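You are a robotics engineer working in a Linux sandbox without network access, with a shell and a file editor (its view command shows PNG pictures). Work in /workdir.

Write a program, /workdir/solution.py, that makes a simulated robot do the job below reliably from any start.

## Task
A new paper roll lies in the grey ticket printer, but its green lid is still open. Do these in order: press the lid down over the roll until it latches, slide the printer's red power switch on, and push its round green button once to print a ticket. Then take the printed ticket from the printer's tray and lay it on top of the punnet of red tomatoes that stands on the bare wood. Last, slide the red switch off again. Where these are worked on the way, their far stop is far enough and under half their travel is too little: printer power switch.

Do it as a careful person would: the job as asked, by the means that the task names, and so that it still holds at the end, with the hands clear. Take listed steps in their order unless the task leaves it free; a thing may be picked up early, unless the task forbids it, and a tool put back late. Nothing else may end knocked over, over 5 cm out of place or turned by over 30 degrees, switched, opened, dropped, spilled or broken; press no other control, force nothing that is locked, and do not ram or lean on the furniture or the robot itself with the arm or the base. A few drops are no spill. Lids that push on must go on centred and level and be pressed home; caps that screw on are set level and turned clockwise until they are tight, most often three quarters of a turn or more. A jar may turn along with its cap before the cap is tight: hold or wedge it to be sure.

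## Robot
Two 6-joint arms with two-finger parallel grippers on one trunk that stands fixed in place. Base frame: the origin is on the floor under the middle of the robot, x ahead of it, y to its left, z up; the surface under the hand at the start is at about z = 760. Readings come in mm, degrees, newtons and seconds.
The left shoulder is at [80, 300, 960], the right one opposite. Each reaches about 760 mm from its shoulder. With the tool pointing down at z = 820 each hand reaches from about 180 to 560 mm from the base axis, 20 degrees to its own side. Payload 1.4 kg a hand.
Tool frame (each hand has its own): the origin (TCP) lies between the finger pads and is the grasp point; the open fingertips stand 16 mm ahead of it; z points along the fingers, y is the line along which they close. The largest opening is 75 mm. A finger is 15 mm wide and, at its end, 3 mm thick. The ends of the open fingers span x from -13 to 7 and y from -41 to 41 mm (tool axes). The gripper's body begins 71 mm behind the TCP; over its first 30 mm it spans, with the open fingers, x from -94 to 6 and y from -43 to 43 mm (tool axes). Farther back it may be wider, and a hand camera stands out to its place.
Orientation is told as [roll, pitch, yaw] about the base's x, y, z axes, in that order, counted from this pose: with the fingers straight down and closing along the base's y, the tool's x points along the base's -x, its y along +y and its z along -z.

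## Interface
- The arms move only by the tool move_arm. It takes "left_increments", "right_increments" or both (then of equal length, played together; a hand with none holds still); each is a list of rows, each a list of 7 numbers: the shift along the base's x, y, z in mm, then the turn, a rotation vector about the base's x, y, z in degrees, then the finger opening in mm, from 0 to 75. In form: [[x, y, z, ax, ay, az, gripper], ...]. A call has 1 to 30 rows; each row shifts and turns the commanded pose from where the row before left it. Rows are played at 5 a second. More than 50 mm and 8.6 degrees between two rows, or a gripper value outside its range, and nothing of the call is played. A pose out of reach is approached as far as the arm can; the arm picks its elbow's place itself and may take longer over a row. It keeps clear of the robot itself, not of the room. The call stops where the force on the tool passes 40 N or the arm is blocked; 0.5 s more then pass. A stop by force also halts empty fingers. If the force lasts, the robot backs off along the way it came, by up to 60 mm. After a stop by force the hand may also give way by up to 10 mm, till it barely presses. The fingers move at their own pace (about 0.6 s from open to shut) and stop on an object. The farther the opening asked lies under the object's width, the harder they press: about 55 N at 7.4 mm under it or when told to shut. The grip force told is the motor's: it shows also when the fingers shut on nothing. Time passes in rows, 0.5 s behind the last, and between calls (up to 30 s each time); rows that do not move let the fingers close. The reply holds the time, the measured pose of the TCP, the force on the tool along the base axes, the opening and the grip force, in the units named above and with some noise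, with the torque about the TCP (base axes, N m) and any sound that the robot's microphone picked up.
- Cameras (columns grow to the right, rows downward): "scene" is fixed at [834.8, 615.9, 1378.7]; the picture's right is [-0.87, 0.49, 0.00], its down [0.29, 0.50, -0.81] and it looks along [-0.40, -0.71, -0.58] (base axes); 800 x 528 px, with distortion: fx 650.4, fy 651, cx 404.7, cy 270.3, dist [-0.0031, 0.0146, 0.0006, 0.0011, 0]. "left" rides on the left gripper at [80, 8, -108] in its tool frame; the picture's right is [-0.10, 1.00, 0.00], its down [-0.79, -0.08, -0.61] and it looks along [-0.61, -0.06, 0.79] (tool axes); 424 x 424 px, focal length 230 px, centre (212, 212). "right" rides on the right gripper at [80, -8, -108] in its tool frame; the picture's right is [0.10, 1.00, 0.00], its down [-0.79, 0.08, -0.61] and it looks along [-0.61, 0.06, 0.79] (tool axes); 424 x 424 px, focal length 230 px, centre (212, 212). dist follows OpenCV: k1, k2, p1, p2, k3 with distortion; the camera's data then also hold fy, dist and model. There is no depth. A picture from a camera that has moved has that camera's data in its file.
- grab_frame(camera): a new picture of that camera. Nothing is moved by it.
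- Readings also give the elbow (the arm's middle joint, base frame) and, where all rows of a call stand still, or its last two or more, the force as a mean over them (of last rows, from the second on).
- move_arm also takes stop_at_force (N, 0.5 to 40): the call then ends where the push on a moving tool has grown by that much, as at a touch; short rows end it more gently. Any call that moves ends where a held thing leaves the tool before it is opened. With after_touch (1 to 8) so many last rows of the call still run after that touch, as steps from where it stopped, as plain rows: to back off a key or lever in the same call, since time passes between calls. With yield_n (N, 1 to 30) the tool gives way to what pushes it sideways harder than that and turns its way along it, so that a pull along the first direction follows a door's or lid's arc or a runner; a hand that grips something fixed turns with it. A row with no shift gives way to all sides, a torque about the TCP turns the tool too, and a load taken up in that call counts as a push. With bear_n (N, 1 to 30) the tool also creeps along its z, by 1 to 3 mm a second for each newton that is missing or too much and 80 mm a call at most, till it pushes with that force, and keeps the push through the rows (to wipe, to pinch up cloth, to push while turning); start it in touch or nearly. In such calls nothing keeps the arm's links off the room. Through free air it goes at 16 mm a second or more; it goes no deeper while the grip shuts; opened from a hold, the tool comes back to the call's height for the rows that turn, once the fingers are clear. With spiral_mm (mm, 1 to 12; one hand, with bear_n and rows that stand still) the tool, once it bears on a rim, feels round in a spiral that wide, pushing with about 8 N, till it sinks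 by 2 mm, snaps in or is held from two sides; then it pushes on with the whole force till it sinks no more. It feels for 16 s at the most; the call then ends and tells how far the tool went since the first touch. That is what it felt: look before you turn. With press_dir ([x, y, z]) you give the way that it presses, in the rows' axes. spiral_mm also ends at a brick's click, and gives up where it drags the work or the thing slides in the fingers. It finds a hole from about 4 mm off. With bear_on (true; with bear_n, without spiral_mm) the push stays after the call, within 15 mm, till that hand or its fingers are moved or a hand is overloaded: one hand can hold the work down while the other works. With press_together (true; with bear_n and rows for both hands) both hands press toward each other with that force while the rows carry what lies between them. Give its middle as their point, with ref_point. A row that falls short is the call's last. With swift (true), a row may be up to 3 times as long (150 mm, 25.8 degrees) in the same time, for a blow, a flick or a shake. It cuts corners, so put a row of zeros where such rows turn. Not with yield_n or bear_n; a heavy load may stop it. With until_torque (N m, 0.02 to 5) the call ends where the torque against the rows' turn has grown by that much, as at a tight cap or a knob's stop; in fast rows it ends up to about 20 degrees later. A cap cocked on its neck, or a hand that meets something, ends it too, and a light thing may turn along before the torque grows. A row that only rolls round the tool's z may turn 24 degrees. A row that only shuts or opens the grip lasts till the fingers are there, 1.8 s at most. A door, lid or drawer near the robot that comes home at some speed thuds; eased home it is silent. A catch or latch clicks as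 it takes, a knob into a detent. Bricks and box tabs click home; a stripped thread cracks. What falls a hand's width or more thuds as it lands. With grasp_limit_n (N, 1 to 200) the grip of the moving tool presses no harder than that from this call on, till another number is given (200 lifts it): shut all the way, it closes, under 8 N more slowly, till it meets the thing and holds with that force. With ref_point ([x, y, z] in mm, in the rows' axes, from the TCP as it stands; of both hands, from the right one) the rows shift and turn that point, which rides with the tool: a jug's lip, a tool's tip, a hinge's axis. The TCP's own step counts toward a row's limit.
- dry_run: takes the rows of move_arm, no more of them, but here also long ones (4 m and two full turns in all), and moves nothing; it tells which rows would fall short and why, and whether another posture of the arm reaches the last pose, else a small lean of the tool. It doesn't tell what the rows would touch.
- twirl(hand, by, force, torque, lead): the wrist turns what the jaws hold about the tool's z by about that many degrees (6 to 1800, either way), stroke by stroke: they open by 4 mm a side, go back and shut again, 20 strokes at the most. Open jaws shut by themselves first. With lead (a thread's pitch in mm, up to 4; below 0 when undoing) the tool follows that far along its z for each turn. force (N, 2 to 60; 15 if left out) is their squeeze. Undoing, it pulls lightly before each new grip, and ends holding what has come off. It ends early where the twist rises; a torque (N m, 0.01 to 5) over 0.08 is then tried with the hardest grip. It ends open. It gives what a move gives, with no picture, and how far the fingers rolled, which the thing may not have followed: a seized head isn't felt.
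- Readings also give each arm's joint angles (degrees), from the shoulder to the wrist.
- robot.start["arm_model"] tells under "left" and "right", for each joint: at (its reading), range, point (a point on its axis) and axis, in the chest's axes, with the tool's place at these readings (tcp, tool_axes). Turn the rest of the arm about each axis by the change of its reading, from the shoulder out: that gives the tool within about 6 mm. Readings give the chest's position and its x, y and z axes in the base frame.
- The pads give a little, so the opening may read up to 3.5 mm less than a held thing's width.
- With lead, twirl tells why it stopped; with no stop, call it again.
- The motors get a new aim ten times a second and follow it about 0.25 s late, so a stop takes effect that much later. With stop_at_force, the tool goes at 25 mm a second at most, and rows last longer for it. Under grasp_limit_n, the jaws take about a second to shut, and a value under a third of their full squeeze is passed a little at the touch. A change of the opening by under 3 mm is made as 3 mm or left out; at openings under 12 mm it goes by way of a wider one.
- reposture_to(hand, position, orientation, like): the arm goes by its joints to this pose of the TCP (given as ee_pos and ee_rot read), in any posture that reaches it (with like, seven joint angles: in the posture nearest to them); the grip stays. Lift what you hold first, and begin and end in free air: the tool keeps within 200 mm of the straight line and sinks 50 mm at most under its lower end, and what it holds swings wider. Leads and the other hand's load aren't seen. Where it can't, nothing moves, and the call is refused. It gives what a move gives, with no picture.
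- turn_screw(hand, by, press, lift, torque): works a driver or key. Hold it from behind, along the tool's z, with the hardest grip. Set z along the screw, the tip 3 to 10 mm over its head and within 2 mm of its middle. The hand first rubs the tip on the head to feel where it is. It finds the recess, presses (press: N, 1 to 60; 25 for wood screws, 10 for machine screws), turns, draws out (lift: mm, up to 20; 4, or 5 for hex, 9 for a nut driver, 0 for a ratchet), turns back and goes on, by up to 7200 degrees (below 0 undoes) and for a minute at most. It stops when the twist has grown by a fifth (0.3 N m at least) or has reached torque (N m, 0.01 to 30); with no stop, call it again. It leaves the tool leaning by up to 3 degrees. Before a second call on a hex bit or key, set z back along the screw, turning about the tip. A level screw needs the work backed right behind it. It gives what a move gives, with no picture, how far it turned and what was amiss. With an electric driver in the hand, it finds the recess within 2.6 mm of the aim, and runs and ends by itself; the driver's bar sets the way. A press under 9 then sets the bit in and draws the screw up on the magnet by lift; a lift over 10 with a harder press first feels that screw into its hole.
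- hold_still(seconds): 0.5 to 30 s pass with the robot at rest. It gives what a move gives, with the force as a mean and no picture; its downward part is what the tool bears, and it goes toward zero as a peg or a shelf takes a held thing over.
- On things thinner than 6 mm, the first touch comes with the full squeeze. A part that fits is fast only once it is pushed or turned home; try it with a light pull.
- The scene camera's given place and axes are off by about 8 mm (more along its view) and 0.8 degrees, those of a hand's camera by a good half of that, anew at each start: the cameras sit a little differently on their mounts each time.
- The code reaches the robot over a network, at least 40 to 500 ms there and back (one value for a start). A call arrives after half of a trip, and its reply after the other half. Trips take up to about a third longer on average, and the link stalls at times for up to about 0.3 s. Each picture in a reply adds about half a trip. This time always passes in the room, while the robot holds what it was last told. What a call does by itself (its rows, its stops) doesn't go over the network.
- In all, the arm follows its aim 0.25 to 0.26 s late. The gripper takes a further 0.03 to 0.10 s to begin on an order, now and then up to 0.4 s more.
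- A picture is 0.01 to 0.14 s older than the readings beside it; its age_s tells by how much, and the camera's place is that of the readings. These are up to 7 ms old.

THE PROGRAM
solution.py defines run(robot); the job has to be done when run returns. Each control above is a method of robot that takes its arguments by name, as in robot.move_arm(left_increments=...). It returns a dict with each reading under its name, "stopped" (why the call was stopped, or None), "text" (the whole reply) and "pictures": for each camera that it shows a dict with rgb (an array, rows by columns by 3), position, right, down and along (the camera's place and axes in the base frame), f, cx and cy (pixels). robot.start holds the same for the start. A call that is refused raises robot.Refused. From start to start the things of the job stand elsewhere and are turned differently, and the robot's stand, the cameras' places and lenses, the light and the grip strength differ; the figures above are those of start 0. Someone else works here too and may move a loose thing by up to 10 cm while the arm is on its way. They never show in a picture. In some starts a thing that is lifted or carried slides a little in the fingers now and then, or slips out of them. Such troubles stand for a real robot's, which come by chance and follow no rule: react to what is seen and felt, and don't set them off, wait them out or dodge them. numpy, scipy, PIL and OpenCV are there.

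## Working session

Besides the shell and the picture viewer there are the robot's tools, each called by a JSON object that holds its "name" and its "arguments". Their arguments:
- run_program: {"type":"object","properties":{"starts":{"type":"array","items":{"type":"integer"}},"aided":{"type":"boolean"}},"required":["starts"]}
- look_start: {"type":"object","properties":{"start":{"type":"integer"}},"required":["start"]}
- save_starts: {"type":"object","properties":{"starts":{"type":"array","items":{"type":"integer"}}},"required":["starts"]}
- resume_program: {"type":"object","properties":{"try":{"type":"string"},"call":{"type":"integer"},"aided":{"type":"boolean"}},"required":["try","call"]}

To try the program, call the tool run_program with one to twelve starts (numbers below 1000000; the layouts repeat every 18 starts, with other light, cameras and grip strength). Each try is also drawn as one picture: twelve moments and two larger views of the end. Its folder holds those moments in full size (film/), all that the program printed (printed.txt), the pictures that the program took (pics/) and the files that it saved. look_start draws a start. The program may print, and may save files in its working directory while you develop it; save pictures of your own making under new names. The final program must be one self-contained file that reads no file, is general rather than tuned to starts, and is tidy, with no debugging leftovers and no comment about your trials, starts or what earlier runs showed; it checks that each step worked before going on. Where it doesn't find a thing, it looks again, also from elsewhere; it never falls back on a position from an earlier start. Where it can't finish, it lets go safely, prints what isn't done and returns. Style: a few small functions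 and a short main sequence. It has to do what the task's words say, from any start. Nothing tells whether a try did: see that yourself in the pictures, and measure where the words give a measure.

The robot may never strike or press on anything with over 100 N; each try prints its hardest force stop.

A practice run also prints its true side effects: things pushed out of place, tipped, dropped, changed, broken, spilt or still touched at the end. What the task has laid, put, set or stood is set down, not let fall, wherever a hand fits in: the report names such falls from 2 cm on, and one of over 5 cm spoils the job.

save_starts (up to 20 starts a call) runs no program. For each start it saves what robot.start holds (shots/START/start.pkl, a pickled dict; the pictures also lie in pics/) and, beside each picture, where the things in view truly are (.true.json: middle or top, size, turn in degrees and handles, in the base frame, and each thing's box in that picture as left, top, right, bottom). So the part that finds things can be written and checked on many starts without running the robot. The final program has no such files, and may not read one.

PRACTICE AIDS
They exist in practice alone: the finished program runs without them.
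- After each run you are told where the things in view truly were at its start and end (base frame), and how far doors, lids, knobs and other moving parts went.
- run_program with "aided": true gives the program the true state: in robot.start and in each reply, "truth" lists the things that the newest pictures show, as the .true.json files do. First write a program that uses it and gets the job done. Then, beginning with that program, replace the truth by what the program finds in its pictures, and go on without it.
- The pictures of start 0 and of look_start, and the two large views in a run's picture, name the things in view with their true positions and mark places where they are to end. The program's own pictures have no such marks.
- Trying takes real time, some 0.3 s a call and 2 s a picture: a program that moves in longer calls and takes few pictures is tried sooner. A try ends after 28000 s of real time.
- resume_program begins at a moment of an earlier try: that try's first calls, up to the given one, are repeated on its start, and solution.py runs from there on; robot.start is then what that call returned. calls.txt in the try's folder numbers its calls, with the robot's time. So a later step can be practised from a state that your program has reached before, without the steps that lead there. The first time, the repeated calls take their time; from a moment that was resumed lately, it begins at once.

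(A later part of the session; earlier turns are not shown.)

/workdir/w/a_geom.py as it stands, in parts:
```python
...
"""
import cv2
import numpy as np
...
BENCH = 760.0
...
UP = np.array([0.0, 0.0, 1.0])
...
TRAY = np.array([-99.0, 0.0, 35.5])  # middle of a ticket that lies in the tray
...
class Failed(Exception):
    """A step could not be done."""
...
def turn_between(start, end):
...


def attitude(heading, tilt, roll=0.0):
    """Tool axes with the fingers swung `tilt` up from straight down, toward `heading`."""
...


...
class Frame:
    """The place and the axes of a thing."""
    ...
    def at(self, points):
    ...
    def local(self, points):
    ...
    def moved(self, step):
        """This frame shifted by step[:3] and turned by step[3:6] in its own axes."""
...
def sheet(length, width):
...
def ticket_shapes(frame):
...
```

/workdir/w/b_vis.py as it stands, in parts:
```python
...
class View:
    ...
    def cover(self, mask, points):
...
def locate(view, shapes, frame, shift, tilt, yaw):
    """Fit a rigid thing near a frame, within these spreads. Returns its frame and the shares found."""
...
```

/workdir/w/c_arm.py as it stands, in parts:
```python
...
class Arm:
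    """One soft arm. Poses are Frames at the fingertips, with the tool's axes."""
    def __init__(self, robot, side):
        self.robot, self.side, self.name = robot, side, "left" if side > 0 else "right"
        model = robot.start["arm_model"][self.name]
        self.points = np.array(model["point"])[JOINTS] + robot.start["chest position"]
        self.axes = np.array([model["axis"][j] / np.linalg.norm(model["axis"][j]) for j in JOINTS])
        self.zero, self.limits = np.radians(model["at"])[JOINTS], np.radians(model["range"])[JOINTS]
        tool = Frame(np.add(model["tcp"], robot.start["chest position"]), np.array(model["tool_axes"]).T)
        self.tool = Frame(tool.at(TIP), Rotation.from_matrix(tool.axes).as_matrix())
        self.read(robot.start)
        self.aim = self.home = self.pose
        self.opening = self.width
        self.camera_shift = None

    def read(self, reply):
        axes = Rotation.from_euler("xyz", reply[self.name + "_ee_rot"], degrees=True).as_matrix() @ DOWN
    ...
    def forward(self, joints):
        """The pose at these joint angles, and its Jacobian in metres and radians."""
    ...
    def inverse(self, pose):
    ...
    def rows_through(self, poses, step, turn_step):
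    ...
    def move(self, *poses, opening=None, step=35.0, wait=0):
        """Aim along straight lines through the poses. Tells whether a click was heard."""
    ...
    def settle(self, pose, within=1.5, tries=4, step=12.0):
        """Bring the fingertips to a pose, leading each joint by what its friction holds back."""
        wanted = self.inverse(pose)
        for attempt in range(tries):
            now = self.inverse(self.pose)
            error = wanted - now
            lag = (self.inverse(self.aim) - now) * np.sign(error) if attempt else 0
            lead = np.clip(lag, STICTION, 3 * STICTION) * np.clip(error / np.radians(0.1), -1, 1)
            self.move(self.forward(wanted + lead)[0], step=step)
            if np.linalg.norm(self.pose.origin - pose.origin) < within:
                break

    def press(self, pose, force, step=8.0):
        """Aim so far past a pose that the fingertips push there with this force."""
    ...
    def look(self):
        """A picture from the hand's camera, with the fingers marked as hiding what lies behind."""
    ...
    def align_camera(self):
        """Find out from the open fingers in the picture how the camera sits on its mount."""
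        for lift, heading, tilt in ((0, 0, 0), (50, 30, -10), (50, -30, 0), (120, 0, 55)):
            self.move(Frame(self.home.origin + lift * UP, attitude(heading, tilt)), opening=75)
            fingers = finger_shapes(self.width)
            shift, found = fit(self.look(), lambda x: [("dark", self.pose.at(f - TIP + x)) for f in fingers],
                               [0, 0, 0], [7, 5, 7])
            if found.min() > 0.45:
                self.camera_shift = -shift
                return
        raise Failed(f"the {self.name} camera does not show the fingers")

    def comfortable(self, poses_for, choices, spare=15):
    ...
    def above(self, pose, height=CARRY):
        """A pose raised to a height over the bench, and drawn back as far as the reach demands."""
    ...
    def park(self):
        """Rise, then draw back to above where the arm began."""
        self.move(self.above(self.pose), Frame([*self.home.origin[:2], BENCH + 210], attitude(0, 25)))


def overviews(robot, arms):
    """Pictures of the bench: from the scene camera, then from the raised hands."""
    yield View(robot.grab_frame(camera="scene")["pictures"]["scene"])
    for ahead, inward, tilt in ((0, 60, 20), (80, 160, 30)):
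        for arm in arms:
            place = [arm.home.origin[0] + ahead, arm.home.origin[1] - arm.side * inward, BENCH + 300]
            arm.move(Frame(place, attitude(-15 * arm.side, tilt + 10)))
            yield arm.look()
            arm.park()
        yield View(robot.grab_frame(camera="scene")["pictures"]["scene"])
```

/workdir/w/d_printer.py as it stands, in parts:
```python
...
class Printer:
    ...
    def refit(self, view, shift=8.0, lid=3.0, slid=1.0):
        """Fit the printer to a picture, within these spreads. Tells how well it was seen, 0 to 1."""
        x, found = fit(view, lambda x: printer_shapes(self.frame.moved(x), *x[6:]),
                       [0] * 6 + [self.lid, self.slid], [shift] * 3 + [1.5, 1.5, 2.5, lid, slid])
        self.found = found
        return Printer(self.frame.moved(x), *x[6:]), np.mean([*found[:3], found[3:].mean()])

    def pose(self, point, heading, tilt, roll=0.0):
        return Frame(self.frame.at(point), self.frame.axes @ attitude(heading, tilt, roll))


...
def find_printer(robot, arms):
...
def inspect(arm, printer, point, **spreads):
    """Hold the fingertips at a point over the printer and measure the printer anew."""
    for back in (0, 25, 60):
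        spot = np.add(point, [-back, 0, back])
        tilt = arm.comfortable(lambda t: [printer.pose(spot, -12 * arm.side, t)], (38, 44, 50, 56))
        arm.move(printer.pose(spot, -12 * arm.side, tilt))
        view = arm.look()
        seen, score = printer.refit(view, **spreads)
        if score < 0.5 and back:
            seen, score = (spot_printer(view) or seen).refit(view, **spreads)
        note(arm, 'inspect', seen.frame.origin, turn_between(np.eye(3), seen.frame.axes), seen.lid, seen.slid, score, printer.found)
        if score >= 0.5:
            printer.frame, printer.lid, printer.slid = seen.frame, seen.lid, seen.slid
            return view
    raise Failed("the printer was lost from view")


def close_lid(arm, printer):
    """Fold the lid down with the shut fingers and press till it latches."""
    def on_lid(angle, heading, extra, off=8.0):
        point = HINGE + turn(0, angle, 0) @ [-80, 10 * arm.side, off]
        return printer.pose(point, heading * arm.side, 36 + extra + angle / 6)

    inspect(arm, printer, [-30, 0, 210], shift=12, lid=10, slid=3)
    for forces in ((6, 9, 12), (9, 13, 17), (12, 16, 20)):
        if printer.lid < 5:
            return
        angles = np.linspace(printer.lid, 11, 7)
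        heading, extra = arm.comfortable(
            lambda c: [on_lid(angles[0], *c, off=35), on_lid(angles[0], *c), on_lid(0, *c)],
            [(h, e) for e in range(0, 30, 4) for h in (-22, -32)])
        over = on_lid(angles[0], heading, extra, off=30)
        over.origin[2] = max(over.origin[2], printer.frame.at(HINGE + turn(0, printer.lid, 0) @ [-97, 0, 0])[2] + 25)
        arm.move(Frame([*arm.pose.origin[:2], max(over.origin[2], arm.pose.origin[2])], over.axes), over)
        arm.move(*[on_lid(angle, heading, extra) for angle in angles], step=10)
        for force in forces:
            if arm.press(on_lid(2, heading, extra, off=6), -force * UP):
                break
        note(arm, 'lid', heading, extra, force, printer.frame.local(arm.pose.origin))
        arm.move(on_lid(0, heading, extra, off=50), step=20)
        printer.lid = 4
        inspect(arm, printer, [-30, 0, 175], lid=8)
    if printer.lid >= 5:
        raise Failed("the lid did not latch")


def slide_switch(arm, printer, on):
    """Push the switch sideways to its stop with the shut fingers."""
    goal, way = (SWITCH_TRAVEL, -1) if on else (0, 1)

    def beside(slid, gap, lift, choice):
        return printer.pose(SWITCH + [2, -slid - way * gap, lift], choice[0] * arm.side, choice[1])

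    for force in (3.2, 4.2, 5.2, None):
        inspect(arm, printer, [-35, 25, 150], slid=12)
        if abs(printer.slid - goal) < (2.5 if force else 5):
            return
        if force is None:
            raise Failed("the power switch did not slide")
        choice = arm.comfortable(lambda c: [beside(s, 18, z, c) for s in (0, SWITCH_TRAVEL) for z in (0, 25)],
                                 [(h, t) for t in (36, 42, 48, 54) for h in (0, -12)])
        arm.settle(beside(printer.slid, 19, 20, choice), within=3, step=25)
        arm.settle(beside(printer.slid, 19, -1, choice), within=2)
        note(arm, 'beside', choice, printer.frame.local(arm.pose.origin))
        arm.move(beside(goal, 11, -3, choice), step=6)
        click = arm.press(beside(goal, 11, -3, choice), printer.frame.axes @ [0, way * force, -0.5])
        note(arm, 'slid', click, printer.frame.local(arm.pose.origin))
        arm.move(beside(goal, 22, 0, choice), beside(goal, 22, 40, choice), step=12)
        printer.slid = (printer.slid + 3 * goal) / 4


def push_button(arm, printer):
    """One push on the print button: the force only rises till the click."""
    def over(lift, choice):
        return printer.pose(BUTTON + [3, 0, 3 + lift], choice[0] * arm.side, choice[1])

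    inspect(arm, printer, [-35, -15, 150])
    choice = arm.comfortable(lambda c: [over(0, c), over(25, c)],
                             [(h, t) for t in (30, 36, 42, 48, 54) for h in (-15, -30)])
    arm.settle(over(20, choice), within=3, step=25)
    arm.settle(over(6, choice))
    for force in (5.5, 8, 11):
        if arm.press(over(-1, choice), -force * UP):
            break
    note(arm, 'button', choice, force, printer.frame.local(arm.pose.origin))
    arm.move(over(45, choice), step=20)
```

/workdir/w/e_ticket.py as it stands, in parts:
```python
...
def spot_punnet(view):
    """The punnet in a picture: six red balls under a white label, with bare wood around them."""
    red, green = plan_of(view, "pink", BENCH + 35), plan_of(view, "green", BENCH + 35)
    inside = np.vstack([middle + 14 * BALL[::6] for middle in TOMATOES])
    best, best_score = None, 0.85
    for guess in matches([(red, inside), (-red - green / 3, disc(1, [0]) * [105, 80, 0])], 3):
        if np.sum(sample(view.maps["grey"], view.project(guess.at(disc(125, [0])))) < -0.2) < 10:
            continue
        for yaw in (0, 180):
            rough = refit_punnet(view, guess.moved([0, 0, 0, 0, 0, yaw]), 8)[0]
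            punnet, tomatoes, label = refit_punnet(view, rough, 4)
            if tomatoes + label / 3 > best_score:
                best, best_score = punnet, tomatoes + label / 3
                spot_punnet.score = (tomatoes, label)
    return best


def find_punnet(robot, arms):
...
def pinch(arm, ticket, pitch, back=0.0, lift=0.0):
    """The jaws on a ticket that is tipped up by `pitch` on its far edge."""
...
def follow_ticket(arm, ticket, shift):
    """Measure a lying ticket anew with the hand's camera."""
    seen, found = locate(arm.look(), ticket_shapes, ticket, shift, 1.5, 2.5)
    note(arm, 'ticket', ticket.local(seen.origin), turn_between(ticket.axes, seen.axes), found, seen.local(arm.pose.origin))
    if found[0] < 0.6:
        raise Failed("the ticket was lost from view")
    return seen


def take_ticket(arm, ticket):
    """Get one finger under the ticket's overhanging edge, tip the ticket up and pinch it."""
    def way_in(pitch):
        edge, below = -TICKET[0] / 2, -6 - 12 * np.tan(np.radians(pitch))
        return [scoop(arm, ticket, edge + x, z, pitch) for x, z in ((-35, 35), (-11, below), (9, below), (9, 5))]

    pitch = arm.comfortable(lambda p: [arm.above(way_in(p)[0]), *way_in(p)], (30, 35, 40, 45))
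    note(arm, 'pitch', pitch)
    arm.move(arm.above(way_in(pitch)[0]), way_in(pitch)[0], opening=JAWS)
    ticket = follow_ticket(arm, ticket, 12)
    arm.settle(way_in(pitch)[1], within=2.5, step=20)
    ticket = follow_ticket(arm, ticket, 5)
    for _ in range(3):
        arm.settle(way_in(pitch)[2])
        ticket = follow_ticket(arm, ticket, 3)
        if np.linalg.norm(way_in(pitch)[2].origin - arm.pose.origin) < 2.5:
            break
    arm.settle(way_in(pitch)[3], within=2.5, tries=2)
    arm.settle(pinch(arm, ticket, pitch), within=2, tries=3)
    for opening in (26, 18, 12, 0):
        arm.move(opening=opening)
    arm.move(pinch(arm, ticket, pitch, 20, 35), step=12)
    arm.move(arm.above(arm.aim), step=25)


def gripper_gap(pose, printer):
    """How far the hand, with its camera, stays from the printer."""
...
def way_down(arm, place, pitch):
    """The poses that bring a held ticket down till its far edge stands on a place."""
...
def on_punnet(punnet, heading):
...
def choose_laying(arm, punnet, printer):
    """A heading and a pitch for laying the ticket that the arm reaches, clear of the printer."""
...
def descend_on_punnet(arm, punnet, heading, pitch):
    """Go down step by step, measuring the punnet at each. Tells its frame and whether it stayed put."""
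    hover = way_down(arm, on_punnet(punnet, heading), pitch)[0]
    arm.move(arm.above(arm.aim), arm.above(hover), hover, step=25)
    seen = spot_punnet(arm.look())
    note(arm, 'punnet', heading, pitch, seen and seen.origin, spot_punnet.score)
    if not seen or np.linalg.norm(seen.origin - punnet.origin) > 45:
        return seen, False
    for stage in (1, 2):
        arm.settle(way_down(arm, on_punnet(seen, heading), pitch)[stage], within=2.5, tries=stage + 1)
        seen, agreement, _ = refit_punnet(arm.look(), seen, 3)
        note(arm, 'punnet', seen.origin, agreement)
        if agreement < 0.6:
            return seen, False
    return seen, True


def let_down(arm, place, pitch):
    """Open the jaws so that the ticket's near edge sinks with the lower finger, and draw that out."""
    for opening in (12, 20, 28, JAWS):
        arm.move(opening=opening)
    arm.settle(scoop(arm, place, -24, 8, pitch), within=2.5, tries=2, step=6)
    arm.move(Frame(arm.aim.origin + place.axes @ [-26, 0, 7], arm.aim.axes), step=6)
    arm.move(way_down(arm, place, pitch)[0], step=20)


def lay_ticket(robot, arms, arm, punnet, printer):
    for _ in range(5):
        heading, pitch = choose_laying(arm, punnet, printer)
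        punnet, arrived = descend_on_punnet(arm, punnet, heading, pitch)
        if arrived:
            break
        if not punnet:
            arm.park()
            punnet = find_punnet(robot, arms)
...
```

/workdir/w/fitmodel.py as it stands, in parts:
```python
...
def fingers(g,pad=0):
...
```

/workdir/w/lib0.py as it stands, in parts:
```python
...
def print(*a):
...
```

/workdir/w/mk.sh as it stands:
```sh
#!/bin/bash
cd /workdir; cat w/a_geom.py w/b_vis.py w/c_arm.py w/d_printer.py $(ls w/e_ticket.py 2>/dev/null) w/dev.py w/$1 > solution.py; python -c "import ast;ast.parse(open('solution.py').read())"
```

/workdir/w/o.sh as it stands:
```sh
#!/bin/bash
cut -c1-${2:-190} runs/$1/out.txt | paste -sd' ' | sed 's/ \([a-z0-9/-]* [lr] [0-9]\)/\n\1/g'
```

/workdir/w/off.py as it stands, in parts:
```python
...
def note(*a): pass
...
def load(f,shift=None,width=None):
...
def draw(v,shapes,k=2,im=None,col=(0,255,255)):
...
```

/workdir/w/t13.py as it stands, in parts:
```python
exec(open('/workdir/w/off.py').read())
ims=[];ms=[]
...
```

{"name": "run_program", "arguments": {"starts": [31,7], "aided": true}}

```text
start 31: the program ran to its end; ended at 65 s after 61 calls; force stops 0; side effects: none; picture: runs/016_start31/film.png
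truly, at the start (base frame, mm): printer lid middle [636.0, -30.0, 899.0], turned to 59.6 degrees (shut 0.0, open 105.0); printer power switch middle [523.0, 13.0, 859.0], slid to 0.0 (shut 0.0, open 24.0); print button middle [525.0, -62.0, 856.0], slid to -0.0 (shut 0.0, open 3.0); tomato punnet middle [490.0, -225.0, 793.0], turned -174.0 degrees; scrap tub middle [400.0, -585.0, 825.0], turned -88.0 degrees; ticket printer middle [546.0, -30.0, 806.0], turned -90.0 degrees; ticket roll middle [606.0, -30.0, 814.0], turned 0.0 degrees; supplies drawer middle [467.0, 35.0, 651.0], slid to 0.0 (shut 0.0, open 340.0); tomato middle [757.0, 257.0, 794.0]; tomato middle [758.0, 173.0, 794.0]; label strip middle [700.0, -560.0, 760.0], turned -89.0 degrees; vegetable label middle [700.0, -572.0, 761.0], turned -89.0 degrees; tomato middle [758.0, 94.0, 794.0]; tomato middle [832.0, 254.0, 794.0]
truly, at the end (base frame, mm): printer lid middle [612.0, -30.0, 857.0], turned to 0.2 degrees (shut 0.0, open 105.0); printer power switch middle [523.0, -11.0, 859.0], slid to 24.0 (shut 0.0, open 24.0); print button middle [525.0, -62.0, 856.0], slid to -0.0 (shut 0.0, open 3.0); tomato punnet middle [490.0, -225.0, 793.0], turned -174.0 degrees; printer lid release lever middle [581.0, -103.0, 834.0], slid to -0.0 (shut 0.0, open 6.0); ticket printer middle [547.0, -30.0, 806.0], turned -90.0 degrees; ticket roll middle [606.0, -30.0, 814.0], turned 0.0 degrees; supplies drawer middle [467.0, 35.0, 651.0], slid to 0.0 (shut 0.0, open 340.0); tomato middle [758.0, 94.0, 794.0]; tomato middle [758.0, 173.0, 794.0]; tomato middle [833.0, 178.0, 794.0]; tomato middle [757.0, 257.0, 794.0]; packing scale tare button middle [886.0, -290.0, 824.0], slid to -0.0 (shut 0.0, open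 2.0)
truly, parts that move: printer lid turns from 0 (shut) to 105 (open) degrees: 59.6 at the start, -0 to 59.6 on the way, 0.2 at the end; printer power switch slides from 0 (shut) to 24 (open) mm: 0 at the start, 0 to 24 on the way, 24 at the end; print button slides from 0 (shut) to 3 (open) mm: -0 at the start, -0 to 3 on the way, -0 at the end; supplies drawer slides from 0 (shut) to 340 (open) mm: 0 at the start, 0 to 0 on the way, 0 at the end; printer lid release lever slides from 0 (shut) to 6 (open) mm: -0 at the start, -0 to -0 on the way, -0 at the end; packing scale tare button slides from 0 (shut) to 2 (open) mm: -0 at the start, -0 to -0 on the way, -0 at the end
press True [-23.2 -35.5  96.9] [('print button', 3.0), ('ticket roll', None), ('packing scale tare button', -0.0)] []
wait False [-23.2 -35.6  96.9] [('print button', 3.0), ('ticket roll', None), ('packing scale tare button', -0.0)] []
wait False [-23.2 -35.6  96.9] [('print button', 3.0), ('ticket roll', None), ('packing scale tare button', -0.0)] []
wait False [-23.2 -35.6  96.9] [('print button', 3.0), ('ticket roll', None), ('packing scale tare button', -0.0)] []
up False [-23.  -35.9  97.3] [('print button', 3.0), ('ticket roll', None), ('packing scale tare button', -0.0)] []
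up False [-23.2 -35.6  98.1] [('print button', 2.5), ('ticket roll', None), ('packing scale tare button', -0.0)] []
up False [-24.3 -36.7  99. ] [('print button', 1.6), ('ticket roll', None), ('packing scale tare button', -0.0)] []
up False [-27.1 -38.4 100.2] [('print button', -0.0), ('ticket roll', None), ('packing scale tare button', -0.0)] []
up False [-31.5 -40.4  99.1] [('print button', -0.0), ('ticket roll', None), ('packing scale tare button', -0.0)] []
up False [-29.2 -40.4 102.8] [('print button', -0.0), ('ticket roll', None), ('packing scale tare button', -0.0)] []
up False [-30.2 -39.6 105.3] [('print button', -0.0), ('ticket roll', None), ('packing scale tare button', -0.0)] []
up False [-28.3 -37.8 111.6] [('print button', -0.0), ('ticket roll', None), ('packing scale tare button', -0.0)] []

start 7: the program ran to its end; ended at 50 s after 65 calls; force stops 0; side effects: none; picture: runs/016_start7/film.png
truly, at the start (base frame, mm): printer lid middle [686.0, 70.0, 899.0], turned to 59.6 degrees (shut 0.0, open 105.0); printer power switch middle [573.0, 113.0, 859.0], slid to 0.0 (shut 0.0, open 24.0); print button middle [575.0, 38.0, 856.0], slid to -0.0 (shut 0.0, open 3.0); tomato punnet middle [526.0, -292.0, 793.0], turned -22.0 degrees; scrap tub middle [450.0, -485.0, 825.0], turned -88.0 degrees; tools drawer middle [517.0, -355.0, 651.0], slid to 0.0 (shut 0.0, open 340.0); supplies drawer middle [517.0, 135.0, 651.0], slid to 0.0 (shut 0.0, open 340.0); ticket printer middle [596.0, 70.0, 806.0], turned -90.0 degrees; ticket roll middle [656.0, 70.0, 814.0], turned 0.0 degrees; printer lid release lever middle [631.0, -3.0, 834.0], slid to -0.0 (shut 0.0, open 6.0); label strip middle [750.0, -460.0, 760.0], turned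 -89.0 degrees; vegetable label middle [750.0, -472.0, 761.0], turned -89.0 degrees
truly, at the end (base frame, mm): printer lid middle [662.0, 70.0, 857.0], turned to 0.2 degrees (shut 0.0, open 105.0); printer power switch middle [573.0, 89.0, 859.0], slid to 24.0 (shut 0.0, open 24.0); print button middle [575.0, 38.0, 856.0], slid to -0.0 (shut 0.0, open 3.0); tomato punnet middle [526.0, -292.0, 793.0], turned -22.0 degrees; printer lid release lever middle [631.0, -3.0, 834.0], slid to -0.0 (shut 0.0, open 6.0); ticket printer middle [596.0, 70.0, 806.0], turned -90.0 degrees; ticket roll middle [656.0, 70.0, 814.0], turned 0.0 degrees; scrap tub middle [450.0, -485.0, 825.0], turned -88.0 degrees; packing scale tare button middle [936.0, -190.0, 824.0], slid to -0.0 (shut 0.0, open 2.0)
truly, parts that move: printer lid turns from 0 (shut) to 105 (open) degrees: 59.6 at the start, -0 to 59.6 on the way, 0.2 at the end; printer power switch slides from 0 (shut) to 24 (open) mm: 0 at the start, 0 to 24 on the way, 24 at the end; print button slides from 0 (shut) to 3 (open) mm: -0 at the start, -0 to 3 on the way, -0 at the end; tools drawer slides from 0 (shut) to 340 (open) mm: 0 at the start, 0 to 0 on the way, 0 at the end; supplies drawer slides from 0 (shut) to 340 (open) mm: 0 at the start, 0 to 0 on the way, 0 at the end; printer lid release lever slides from 0 (shut) to 6 (open) mm: -0 at the start, -0 to -0 on the way, -0 at the end; packing scale tare button slides from 0 (shut) to 2 (open) mm: -0 at the start, -0 to -0 on the way, -0 at the end
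press True [-21.8 -30.3  99.5] [('print button', 3.0), ('ticket roll', None), ('packing scale tare button', -0.0)] []
wait False [-21.8 -30.3  99.5] [('print button', 3.0), ('ticket roll', None), ('packing scale tare button', -0.0)] []
wait False [-21.8 -30.3  99.5] [('print button', 3.0), ('ticket roll', None), ('packing scale tare button', -0.0)] []
wait False [-21.8 -30.3  99.5] [('print button', 3.0), ('ticket roll', None), ('packing scale tare button', -0.0)] []
up False [-22.  -30.8  99.9] [('print button', 3.0), ('ticket roll', None), ('packing scale tare button', -0.0)] []
up False [-21.8 -30.3 100.9] [('print button', 2.6), ('ticket roll', None), ('packing scale tare button', -0.0)] []
up False [-23.4 -28.8 101.8] [('print button', 1.6), ('ticket roll', None), ('packing scale tare button', -0.0)] []
up False [-28.9 -26.2 100.4] [('print button', 0.0), ('ticket roll', None), ('packing scale tare button', -0.0)] []
up False [-29.  -26.2 102.6] [('print button', -0.0), ('ticket roll', None), ('packing scale tare button', -0.0)] []
up False [-28.4 -26.3 105.1] [('print button', -0.0), ('ticket roll', None), ('packing scale tare button', -0.0)] []
up False [-25.4 -27.1 115.6] [('print button', -0.0), ('ticket roll', None), ('packing scale tare button', -0.0)] []
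up False [-25.2 -28.  116.7] [('print button', -0.0), ('ticket roll', None), ('packing scale tare button', -0.0)] []
```

```bash
cd /workdir; cat > w/t14.py <<'P'
exec(open('w/off.py').read())
import re
ims=[]
for d in sorted(glob.glob('runs/01[45]_*')):
    o=open(d+'/out.txt').read()
    if 'laid' not in o: continue
    sh=np.array(eval(re.search(r'r cam (\[.*\])',o).group(1)))
    head=float(re.search(r'r punnet (-?\d+) (\d+)',o).group(1))
    fs=sorted(glob.glob(d+'/pics/*_right.png'))
    # find hover pictures: those where the punnet is spotted
    allp=sorted(f for f in glob.glob(d+'/pics/*.png'))
    last=fs[-1] if allp[-1].endswith('left.png') else fs[-3]
    i=fs.index(last);hover=fs[i-3]
    v=load(hover,sh,0);p=spot_punnet(v)
    if p is None: print(d,'none');continue
    place=on_punnet(p,head)
    out=[]
    for f,w in ((hover,0),(last,36)):
        v=load(f,sh,w)
        s,found=locate(v,ticket_shapes,place,[10,10,2],2,10)
        m=np.zeros_like(v.hidden);v.cover(m,s.at(sheet(54,66)))
        out+=[np.round(found,2),place.local(s.origin).round(0),round(float(np.mean(v.maps['pink'][m>0]>.35)),2)]
        if w: ims.append(cv2.resize(draw(v,ticket_shapes(s))[:560,280:840],(300,300),interpolation=cv2.INTER_AREA))
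    print(d[5:],*out)
while len(ims)%5: ims.append(0*ims[0])
cv2.imwrite('w/z.png',np.vstack([np.hstack(ims[i:i+5]) for i in range(0,len(ims),5)]))
P
python w/t14.py
```

```text
Traceback (most recent call last):
  File "/workdir/w/t14.py", line 8, in <module>
    head=float(re.search(r'r punnet (-?\d+) (\d+)',o).group(1))
               ^^^^^^^^^^^^^^^^^^^^^^^^^^^^^^^^^^^^^^^^^^^^
AttributeError: 'NoneType' object has no attribute 'group'
```

View /workdir/w/z.png

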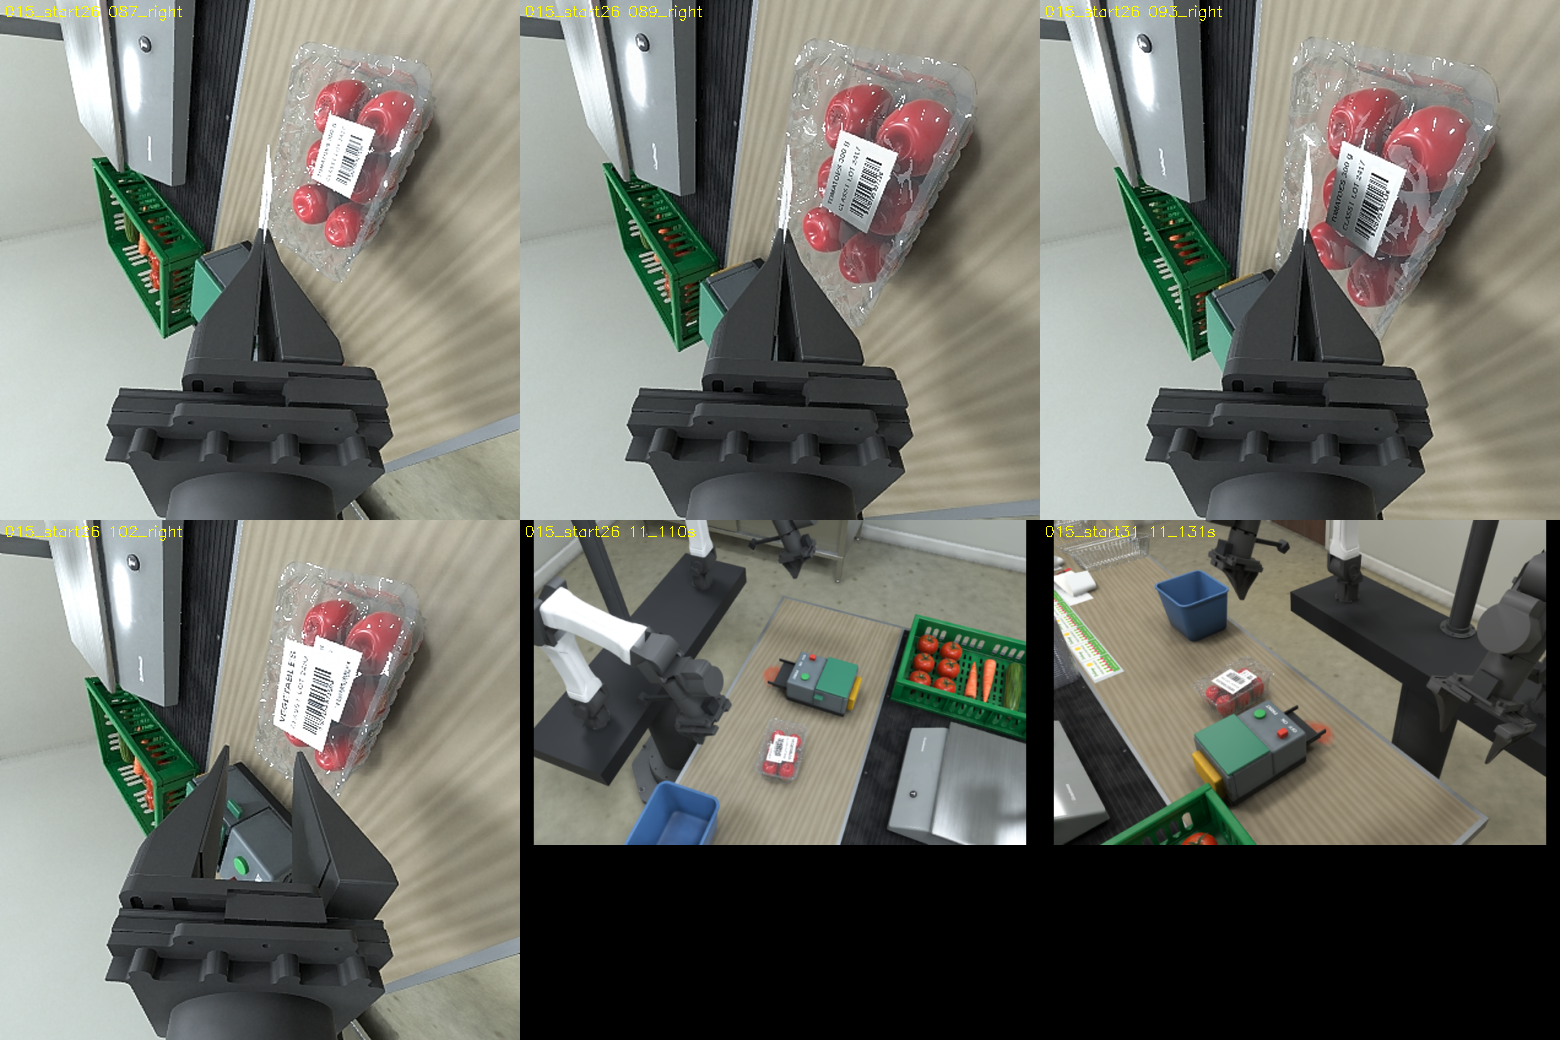

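```bash
cd /workdir; grep -h "punnet" runs/014_start10/out.txt | cut -c1-100; sed -i "s/^    head=float.*/    m=re.search(r'r punnet (-?\\\\d+) (\\\\d+)',o); head=float(m.group(1)) if m else 10/" w/t14.py; python w/t14.py
```

```text
- scene punnet [610.4, -332.2, 760.0]
r punnet [603.5, -317.5, 780.0] [2.5, -4.4, -69.7] 1.31
runs/014_start11 none
runs/014_start3 none
runs/014_start4 none
runs/014_start7 none
015_start20 [0.2] [-24.  14.  -2.] 0.15 [0.8] [11. -3. -0.] 0.0
015_start26 [0.4] [-1. -8. -1.] 0.31 [0.7] [-5. -7.  6.] 0.02
015_start27 [0.5] [24. -3.  1.] 0.19 [0.8] [7. 3. 2.] 0.0
015_start31 [0.4] [-11.  31.  -0.] 0.05 [0.8] [9. 0. 1.] 0.0
015_start32 [0.3] [6. 8. 3.] 0.43 [0.8] [4. 3. 1.] 0.0
015_start33 [0.1] [ 6. 14. -0.] 0.34 [0.8] [ 4. -0. -1.] 0.0
015_start34 [0.4] [14. 29.  1.] 0.02 [0.8] [ 5.  0. -1.] 0.0
015_start35 [0.2] [13. 26.  0.] 0.07 [0.8] [ 4.  4. -0.] 0.0
```

View /workdir/w/z.png

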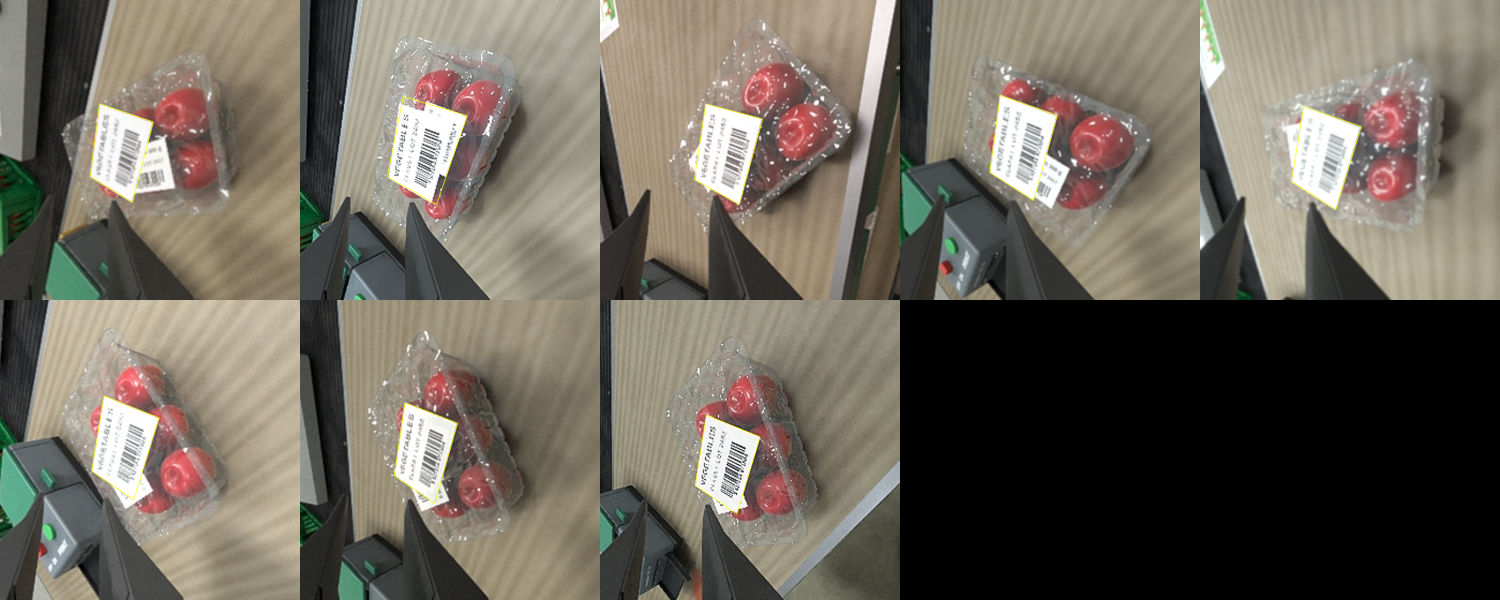

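```bash
cd /workdir; mkdir -p w/old; cp w/[a-e]_*.py w/old/; python - <<'P'
import re
def sub(f,a,b,n=1):
    s=open(f).read(); assert s.count(a)>=1,(f,a); open(f,'w').write(s.replace(a,b) if n==0 else s.replace(a,b,n))
c='w/c_arm.py'
sub(c,'''        self.aim = self.home = self.pose
        self.opening = self.width
        self.camera_shift = None
''','''        self.aim = self.home = self.pose
        self.rest = Frame([*self.home.origin[:2], BENCH + 210], attitude(0, 25))
        self.opening = self.width
        self.camera_shift = None
''')
sub(c,'''        """Bring the fingertips to a pose, leading each joint by what its friction holds back."""
        wanted = self.inverse(pose)
''','''        """Bring the fingertips to a pose, leading each joint by what its friction holds back.

        Ends at a click, and tells whether one was heard.
        """
        wanted = self.inverse(pose)
''')
sub(c,'''            self.move(self.forward(wanted + lead)[0], step=step)
            if np.linalg.norm(self.pose.origin - pose.origin) < within:
                break
''','''            click = self.move(self.forward(wanted + lead)[0], step=step)
            if click or np.linalg.norm(self.pose.origin - pose.origin) < within:
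                break
        return click
''')
sub(c,'''        raise Failed(f"the {self.name} camera does not show the fingers")
''','''        self.camera_shift = np.zeros(3)
''')
sub(c,'''        self.move(self.above(self.pose), Frame([*self.home.origin[:2], BENCH + 210], attitude(0, 25)))
''','''        if self.aim is not self.rest:
            self.move(self.above(self.pose), self.rest)


def arm_for(arms, side):
    """The arm on one side, once the other is out of its way."""
    arm, other = arms if side > 0 else arms[::-1]
    other.park()
    return arm
''')
d='w/d_printer.py'
sub(d,'''        self.found = found
''','')
sub(d,''', score, printer.found)''',''', score)''')
sub(d,'''    def pose(self, point''','''    def adopt(self, seen):
        self.frame, self.lid, self.slid = seen.frame, seen.lid, seen.slid

    def tray(self):
        return self.frame.moved([*TRAY, 0, 0, 0])

    def pose(self, point''')
sub(d,'''            printer.frame, printer.lid, printer.slid = seen.frame, seen.lid, seen.slid
''','''            printer.adopt(seen)
''')
sub(d,'''def close_lid(arm, printer):''','''def poking_arm(arms, printer):
    """The arm nearer to the printer, with its fingers shut."""
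    arm = arm_for(arms, printer.frame.origin[1])
    if arm.opening:
        arm.move(opening=0)
    return arm


def close_lid(arms, printer):''')
sub(d,'''    inspect(arm, printer, [-30, 0, 210]''','''    arm = poking_arm(arms, printer)
    inspect(arm, printer, [-30, 0, 210]''')
sub(d,'''def slide_switch(arm, printer, on):
    """Push the switch sideways to its stop with the shut fingers."""
''','''def slide_switch(arms, printer, on):
    """Push the switch sideways to its stop with the shut fingers."""
    arm = poking_arm(arms, printer)
''')
sub(d,'''    arm.settle(over(6, choice))
    for force in (5.5, 8, 11):
        if arm.press(over(-1, choice), -force * UP):
            break
    note(arm, 'button', choice, force, printer.frame.local(arm.pose.origin))
    arm.move(over(45, choice), step=20)
''','''    click = arm.settle(over(7, choice))
    for force in (5.5, 8, 11):
        click = click or arm.press(over(-1, choice), -force * UP)
    note(arm, 'button', choice, click, printer.frame.local(arm.pose.origin))
    # Rise briskly with the wrist still bent: easing off would dip the fingertips onto the button again.
    arm.move(Frame(arm.aim.origin + 90 * UP, arm.aim.axes), step=48)


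def see_ticket(view, guess, shift, yaw=2.5):
    """The frame of a ticket that lies near a guess, or None."""
    ticket, found = locate(view, ticket_shapes, guess, shift, 1.5, yaw)
    note(None, 'ticket', guess.local(ticket.origin), turn_between(guess.axes, ticket.axes), found)
    return ticket if found[0] >= 0.6 else None


def ticket_in_tray(arm, printer):
    return any(see_ticket(inspect(arm, printer, point), printer.tray(), shift)
               for point, shift in (([-115, 0, 140], 4), ([-135, 20 * arm.side, 130], 10)))


def print_ticket(arms, printer):
    """Push the button, and again only where no ticket has come."""
    arm = poking_arm(arms, printer)
    if not ticket_in_tray(arm, printer):
        push_button(arm, printer)
        if not ticket_in_tray(arm, printer):
            raise Failed("no ticket came out")
''')
e='w/e_ticket.py'
sub(e,'''                spot_punnet.score = (tomatoes, label)
''','')
sub(e,''', spot_punnet.score)''',''')''')
sub(e,'''    seen, found = locate(arm.look(), ticket_shapes, ticket, shift, 1.5, 2.5)
    note(arm, 'ticket', ticket.local(seen.origin), turn_between(ticket.axes, seen.axes), found, seen.local(arm.pose.origin))
    if found[0] < 0.6:
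''','''    seen = see_ticket(arm.look(), ticket, shift)
    if not seen:
''')
sub(e,'''    """Get one finger under the ticket's overhanging edge, tip the ticket up and pinch it."""
''','''    """Get one finger under the ticket's overhanging edge, tip the ticket up and pinch it.

    Returns where the ticket lay and the pitch at which it was taken.
    """
''')
sub(e,'''    arm.move(pinch(arm, ticket, pitch, 20, 35), step=12)
    arm.move(arm.above(arm.aim), step=25)
''','''    arm.move(pinch(arm, ticket, pitch, 20, 35), step=12)
    if see_ticket(arm.look(), ticket, 5):
        raise Failed("the ticket stayed in the tray")
    return ticket, pitch
''')
s=open(e).read();s=s[:s.index('def lay_ticket')]+'''def carry_to_punnet(robot, arms, arm, punnet, printer):
    """Stand the held ticket's far edge on the punnet, following it if it is moved. Returns place and pitch."""
    for _ in range(5):
        heading, pitch = choose_laying(arm, punnet, printer)
        punnet, arrived = descend_on_punnet(arm, punnet, heading, pitch)
        if arrived:
            return on_punnet(punnet, heading), pitch
        if not punnet:
            arm.park()
            punnet = find_punnet(robot, arms)
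    raise Failed("the punnet did not stay in place")


def put_back(arm, place, pitch):
    poses = way_down(arm, place, pitch)
    arm.move(arm.above(arm.aim), arm.above(poses[0]), poses[0], step=25)
    for pose in poses[1:]:
        arm.settle(pose, within=2.5)
    let_down(arm, place, pitch)


def lies_on(arm, place, pitch):
    """Whether the ticket lies on a place, as seen from close by or else from higher up."""
    for back, lift in ((40, 70), (30, 110)):
        arm.move(pinch(arm, place, pitch, back, lift), step=20)
        ticket = see_ticket(arm.look(), place, [10, 10, 2], 10)
        if ticket and np.linalg.norm(ticket.origin - place.origin) < 35:
            return True
    return False


def deliver_ticket(arms, printer):
    """Take the ticket from the tray and lay it on the punnet."""
    for arm in arms:
        arm.park()
    punnet = find_punnet(arms)
    arm = arm_for(arms, punnet.origin[1] - printer.frame.origin[1])
    taken_at = take_ticket(arm, printer.tray())
    try:
        place, pitch = carry_to_punnet(arms, arm, punnet, printer)
    except Failed:
        put_back(arm, *taken_at)
        raise
    let_down(arm, place, pitch)
    if not lies_on(arm, place, pitch):
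        raise Failed("the ticket is not seen on the punnet")


'''
s=s.replace("    arm.move(way_down(arm, place, pitch)[0], step=20)\n","")
s=s.replace("(robot, arms","(arms")
open(e,'w').write(s)
sub(d,"(robot, arms","(arms",0)
sub(c,'''def overviews(robot, arms):
    """Pictures of the bench: from the scene camera, then from the raised hands."""
''','''def overviews(arms):
    """Pictures of the bench: from the scene camera, then from the raised hands."""
    robot = arms[0].robot
''')
P
cat > w/f_main.py <<'P'
# ---------------------------------------------------------------- the job

STEPS = [("close the lid", close_lid),
         ("switch the printer on", lambda arms, printer: slide_switch(arms, printer, on=True)),
         ("print a ticket", print_ticket),
         ("lay the ticket on the punnet", deliver_ticket),
         ("switch the printer off", lambda arms, printer: slide_switch(arms, printer, on=False))]


def draw_back(arms):
    for arm in arms:
        for _ in range(2):
            with suppress(Failed):
                arm.park()


def persist(name, step, arms, printer):
    """Try a step up to three times, seeking the printer anew after a mishap. Tells whether it worked."""
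    for attempt in range(3):
        try:
            if attempt:
                printer.adopt(find_printer(arms))
            step(arms, printer)
            return True
        except Failed as trouble:
            print(f"Trouble on trying to {name}: {trouble}.")
            draw_back(arms)
    return False


def run(robot):
    arms = [Arm(robot, 1), Arm(robot, -1)]
    undone = list(STEPS)
    try:
        for arm in arms:
            arm.align_camera()
        printer = find_printer(arms)
        draw_back(arms)
        while undone and persist(*undone[0], arms, printer):
            del undone[0]
        # The printer is not left on, whatever went wrong before.
        if 1 < len(undone) < len(STEPS) and persist(*undone[-1], arms, printer):
            del undone[-1]
    except Failed as trouble:
        print(f"Trouble: {trouble}.")
    draw_back(arms)
    print("Not done: " + "; ".join(name for name, _ in undone) + "." if undone else "All done.")
P
sed -i 's/^import cv2$/from contextlib import suppress\n\nimport cv2/' w/a_geom.py
sed -n 60,90p w/c_arm.py
```

```text
            shift = pose.at(-TIP) - aim.at(-TIP)
            twist = turn_between(aim.axes, pose.axes)
            count = int(max(np.linalg.norm(shift) / step, np.linalg.norm(twist) / turn_step)) + 1
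            rows += [np.r_[shift / count, twist / count, self.opening].tolist()] * count
            aim = pose
        return rows

    def passes(self, poses):
        """Whether the arm gets through these poses without meeting the robot or a limit."""
        reply = self.robot.dry_run(**{self.name + "_increments": self.rows_through(poses, 1000, 180)})
        if 'short' in reply["text"]: note(self, 'dry', reply["text"][:250])
        return "would fall short" not in reply["text"]

    def move(self, *poses, opening=None, step=35.0, wait=0):
        """Aim along straight lines through the poses. Tells whether a click was heard."""
        self.opening = float(self.opening if opening is None else opening)
        poses = poses or [self.aim]
        rows = self.rows_through(poses, step, min(step / 2, 8)) + [[0] * 6 + [self.opening]] * wait
        click = False
        for first in range(0, len(rows), 30):
            reply = self.robot.move_arm(**{self.name + "_increments": rows[first:first + 30]})
            self.read(reply)
            click |= any("click" in line for line in reply["text"].splitlines() if line.startswith("heard"))
            if reply["stopped"] or 'short' in reply['text'] or 'heard' in reply['text']: note(self, 'REPLY', reply['stopped'], [l for l in reply['text'].splitlines() if not l.startswith(('left_','right_','chest'))])
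            if reply["stopped"] or "hand out of reach" in reply["text"]:
                self.aim = self.pose
                raise Failed(f"the {self.name} arm was stopped: {reply['stopped'] or 'out of reach'}")
        self.aim = poses[-1]
        return click

    def settle(self, pose, within=1.5, tries=4, step=12.0):
```

```bash
cd /workdir; python - <<'P'
def sub(f,a,b,n=1):
    s=open(f).read(); assert s.count(a)>=1,(f,a); open(f,'w').write(s.replace(a,b) if n==0 else s.replace(a,b,n))
c='w/c_arm.py'
sub(c,'''    def passes(self, poses):''','''    def send(self, control, rows):
        try:
            return control(**{self.name + "_increments": rows})
        except self.robot.Refused as refusal:
            raise Failed(f"the {self.name} arm refused a move: {refusal}") from None

    def passes(self, poses):''')
sub(c,'''self.robot.dry_run(**{self.name + "_increments": self.rows_through(poses, 1000, 180)})''','''self.send(self.robot.dry_run, self.rows_through(poses, 1000, 180))''')
sub(c,'''self.robot.move_arm(**{self.name + "_increments": rows[first:first + 30]})''','''self.send(self.robot.move_arm, rows[first:first + 30])''')
sub(c,'''[l for l in reply['text'].splitlines() if not l.startswith(('left_','right_','chest'))]''','''[l for l in reply['text'].splitlines() if not l.startswith(('left','right','chest'))]''')
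e='w/e_ticket.py'
sub(e,'''    if see_ticket(arm.look(), ticket, 5):
        raise Failed("the ticket stayed in the tray")
''','')
sub(e,'''    taken_at = take_ticket(arm, printer.tray())
    try:
''','''    tray, slope = take_ticket(arm, printer.tray())
    try:
        if see_ticket(arm.look(), tray, 5):
            raise Failed("the ticket stayed in the tray")
''')
sub(e,'put_back(arm, *taken_at)','put_back(arm, tray, slope)')
P
cat > w/mk.sh <<'P'
#!/bin/bash
# mk.sh [extra.py] : the development build, with notes
cd /workdir; cat w/a_geom.py w/b_vis.py w/c_arm.py w/d_printer.py w/e_ticket.py w/f_main.py w/dev.py ${1:+w/$1} > solution.py; python -c "import ast;ast.parse(open('solution.py').read())"
P
cat > w/final.sh <<'P'
#!/bin/bash
cd /workdir; cat w/a_geom.py w/b_vis.py w/c_arm.py w/d_printer.py w/e_ticket.py w/f_main.py | grep -v 'note(' > solution.py; python -c "import ast;ast.parse(open('solution.py').read())"; python -m pyflakes solution.py 2>/dev/null; wc solution.py
P
chmod +x w/*.sh; w/mk.sh
```

```text
(no output)
```

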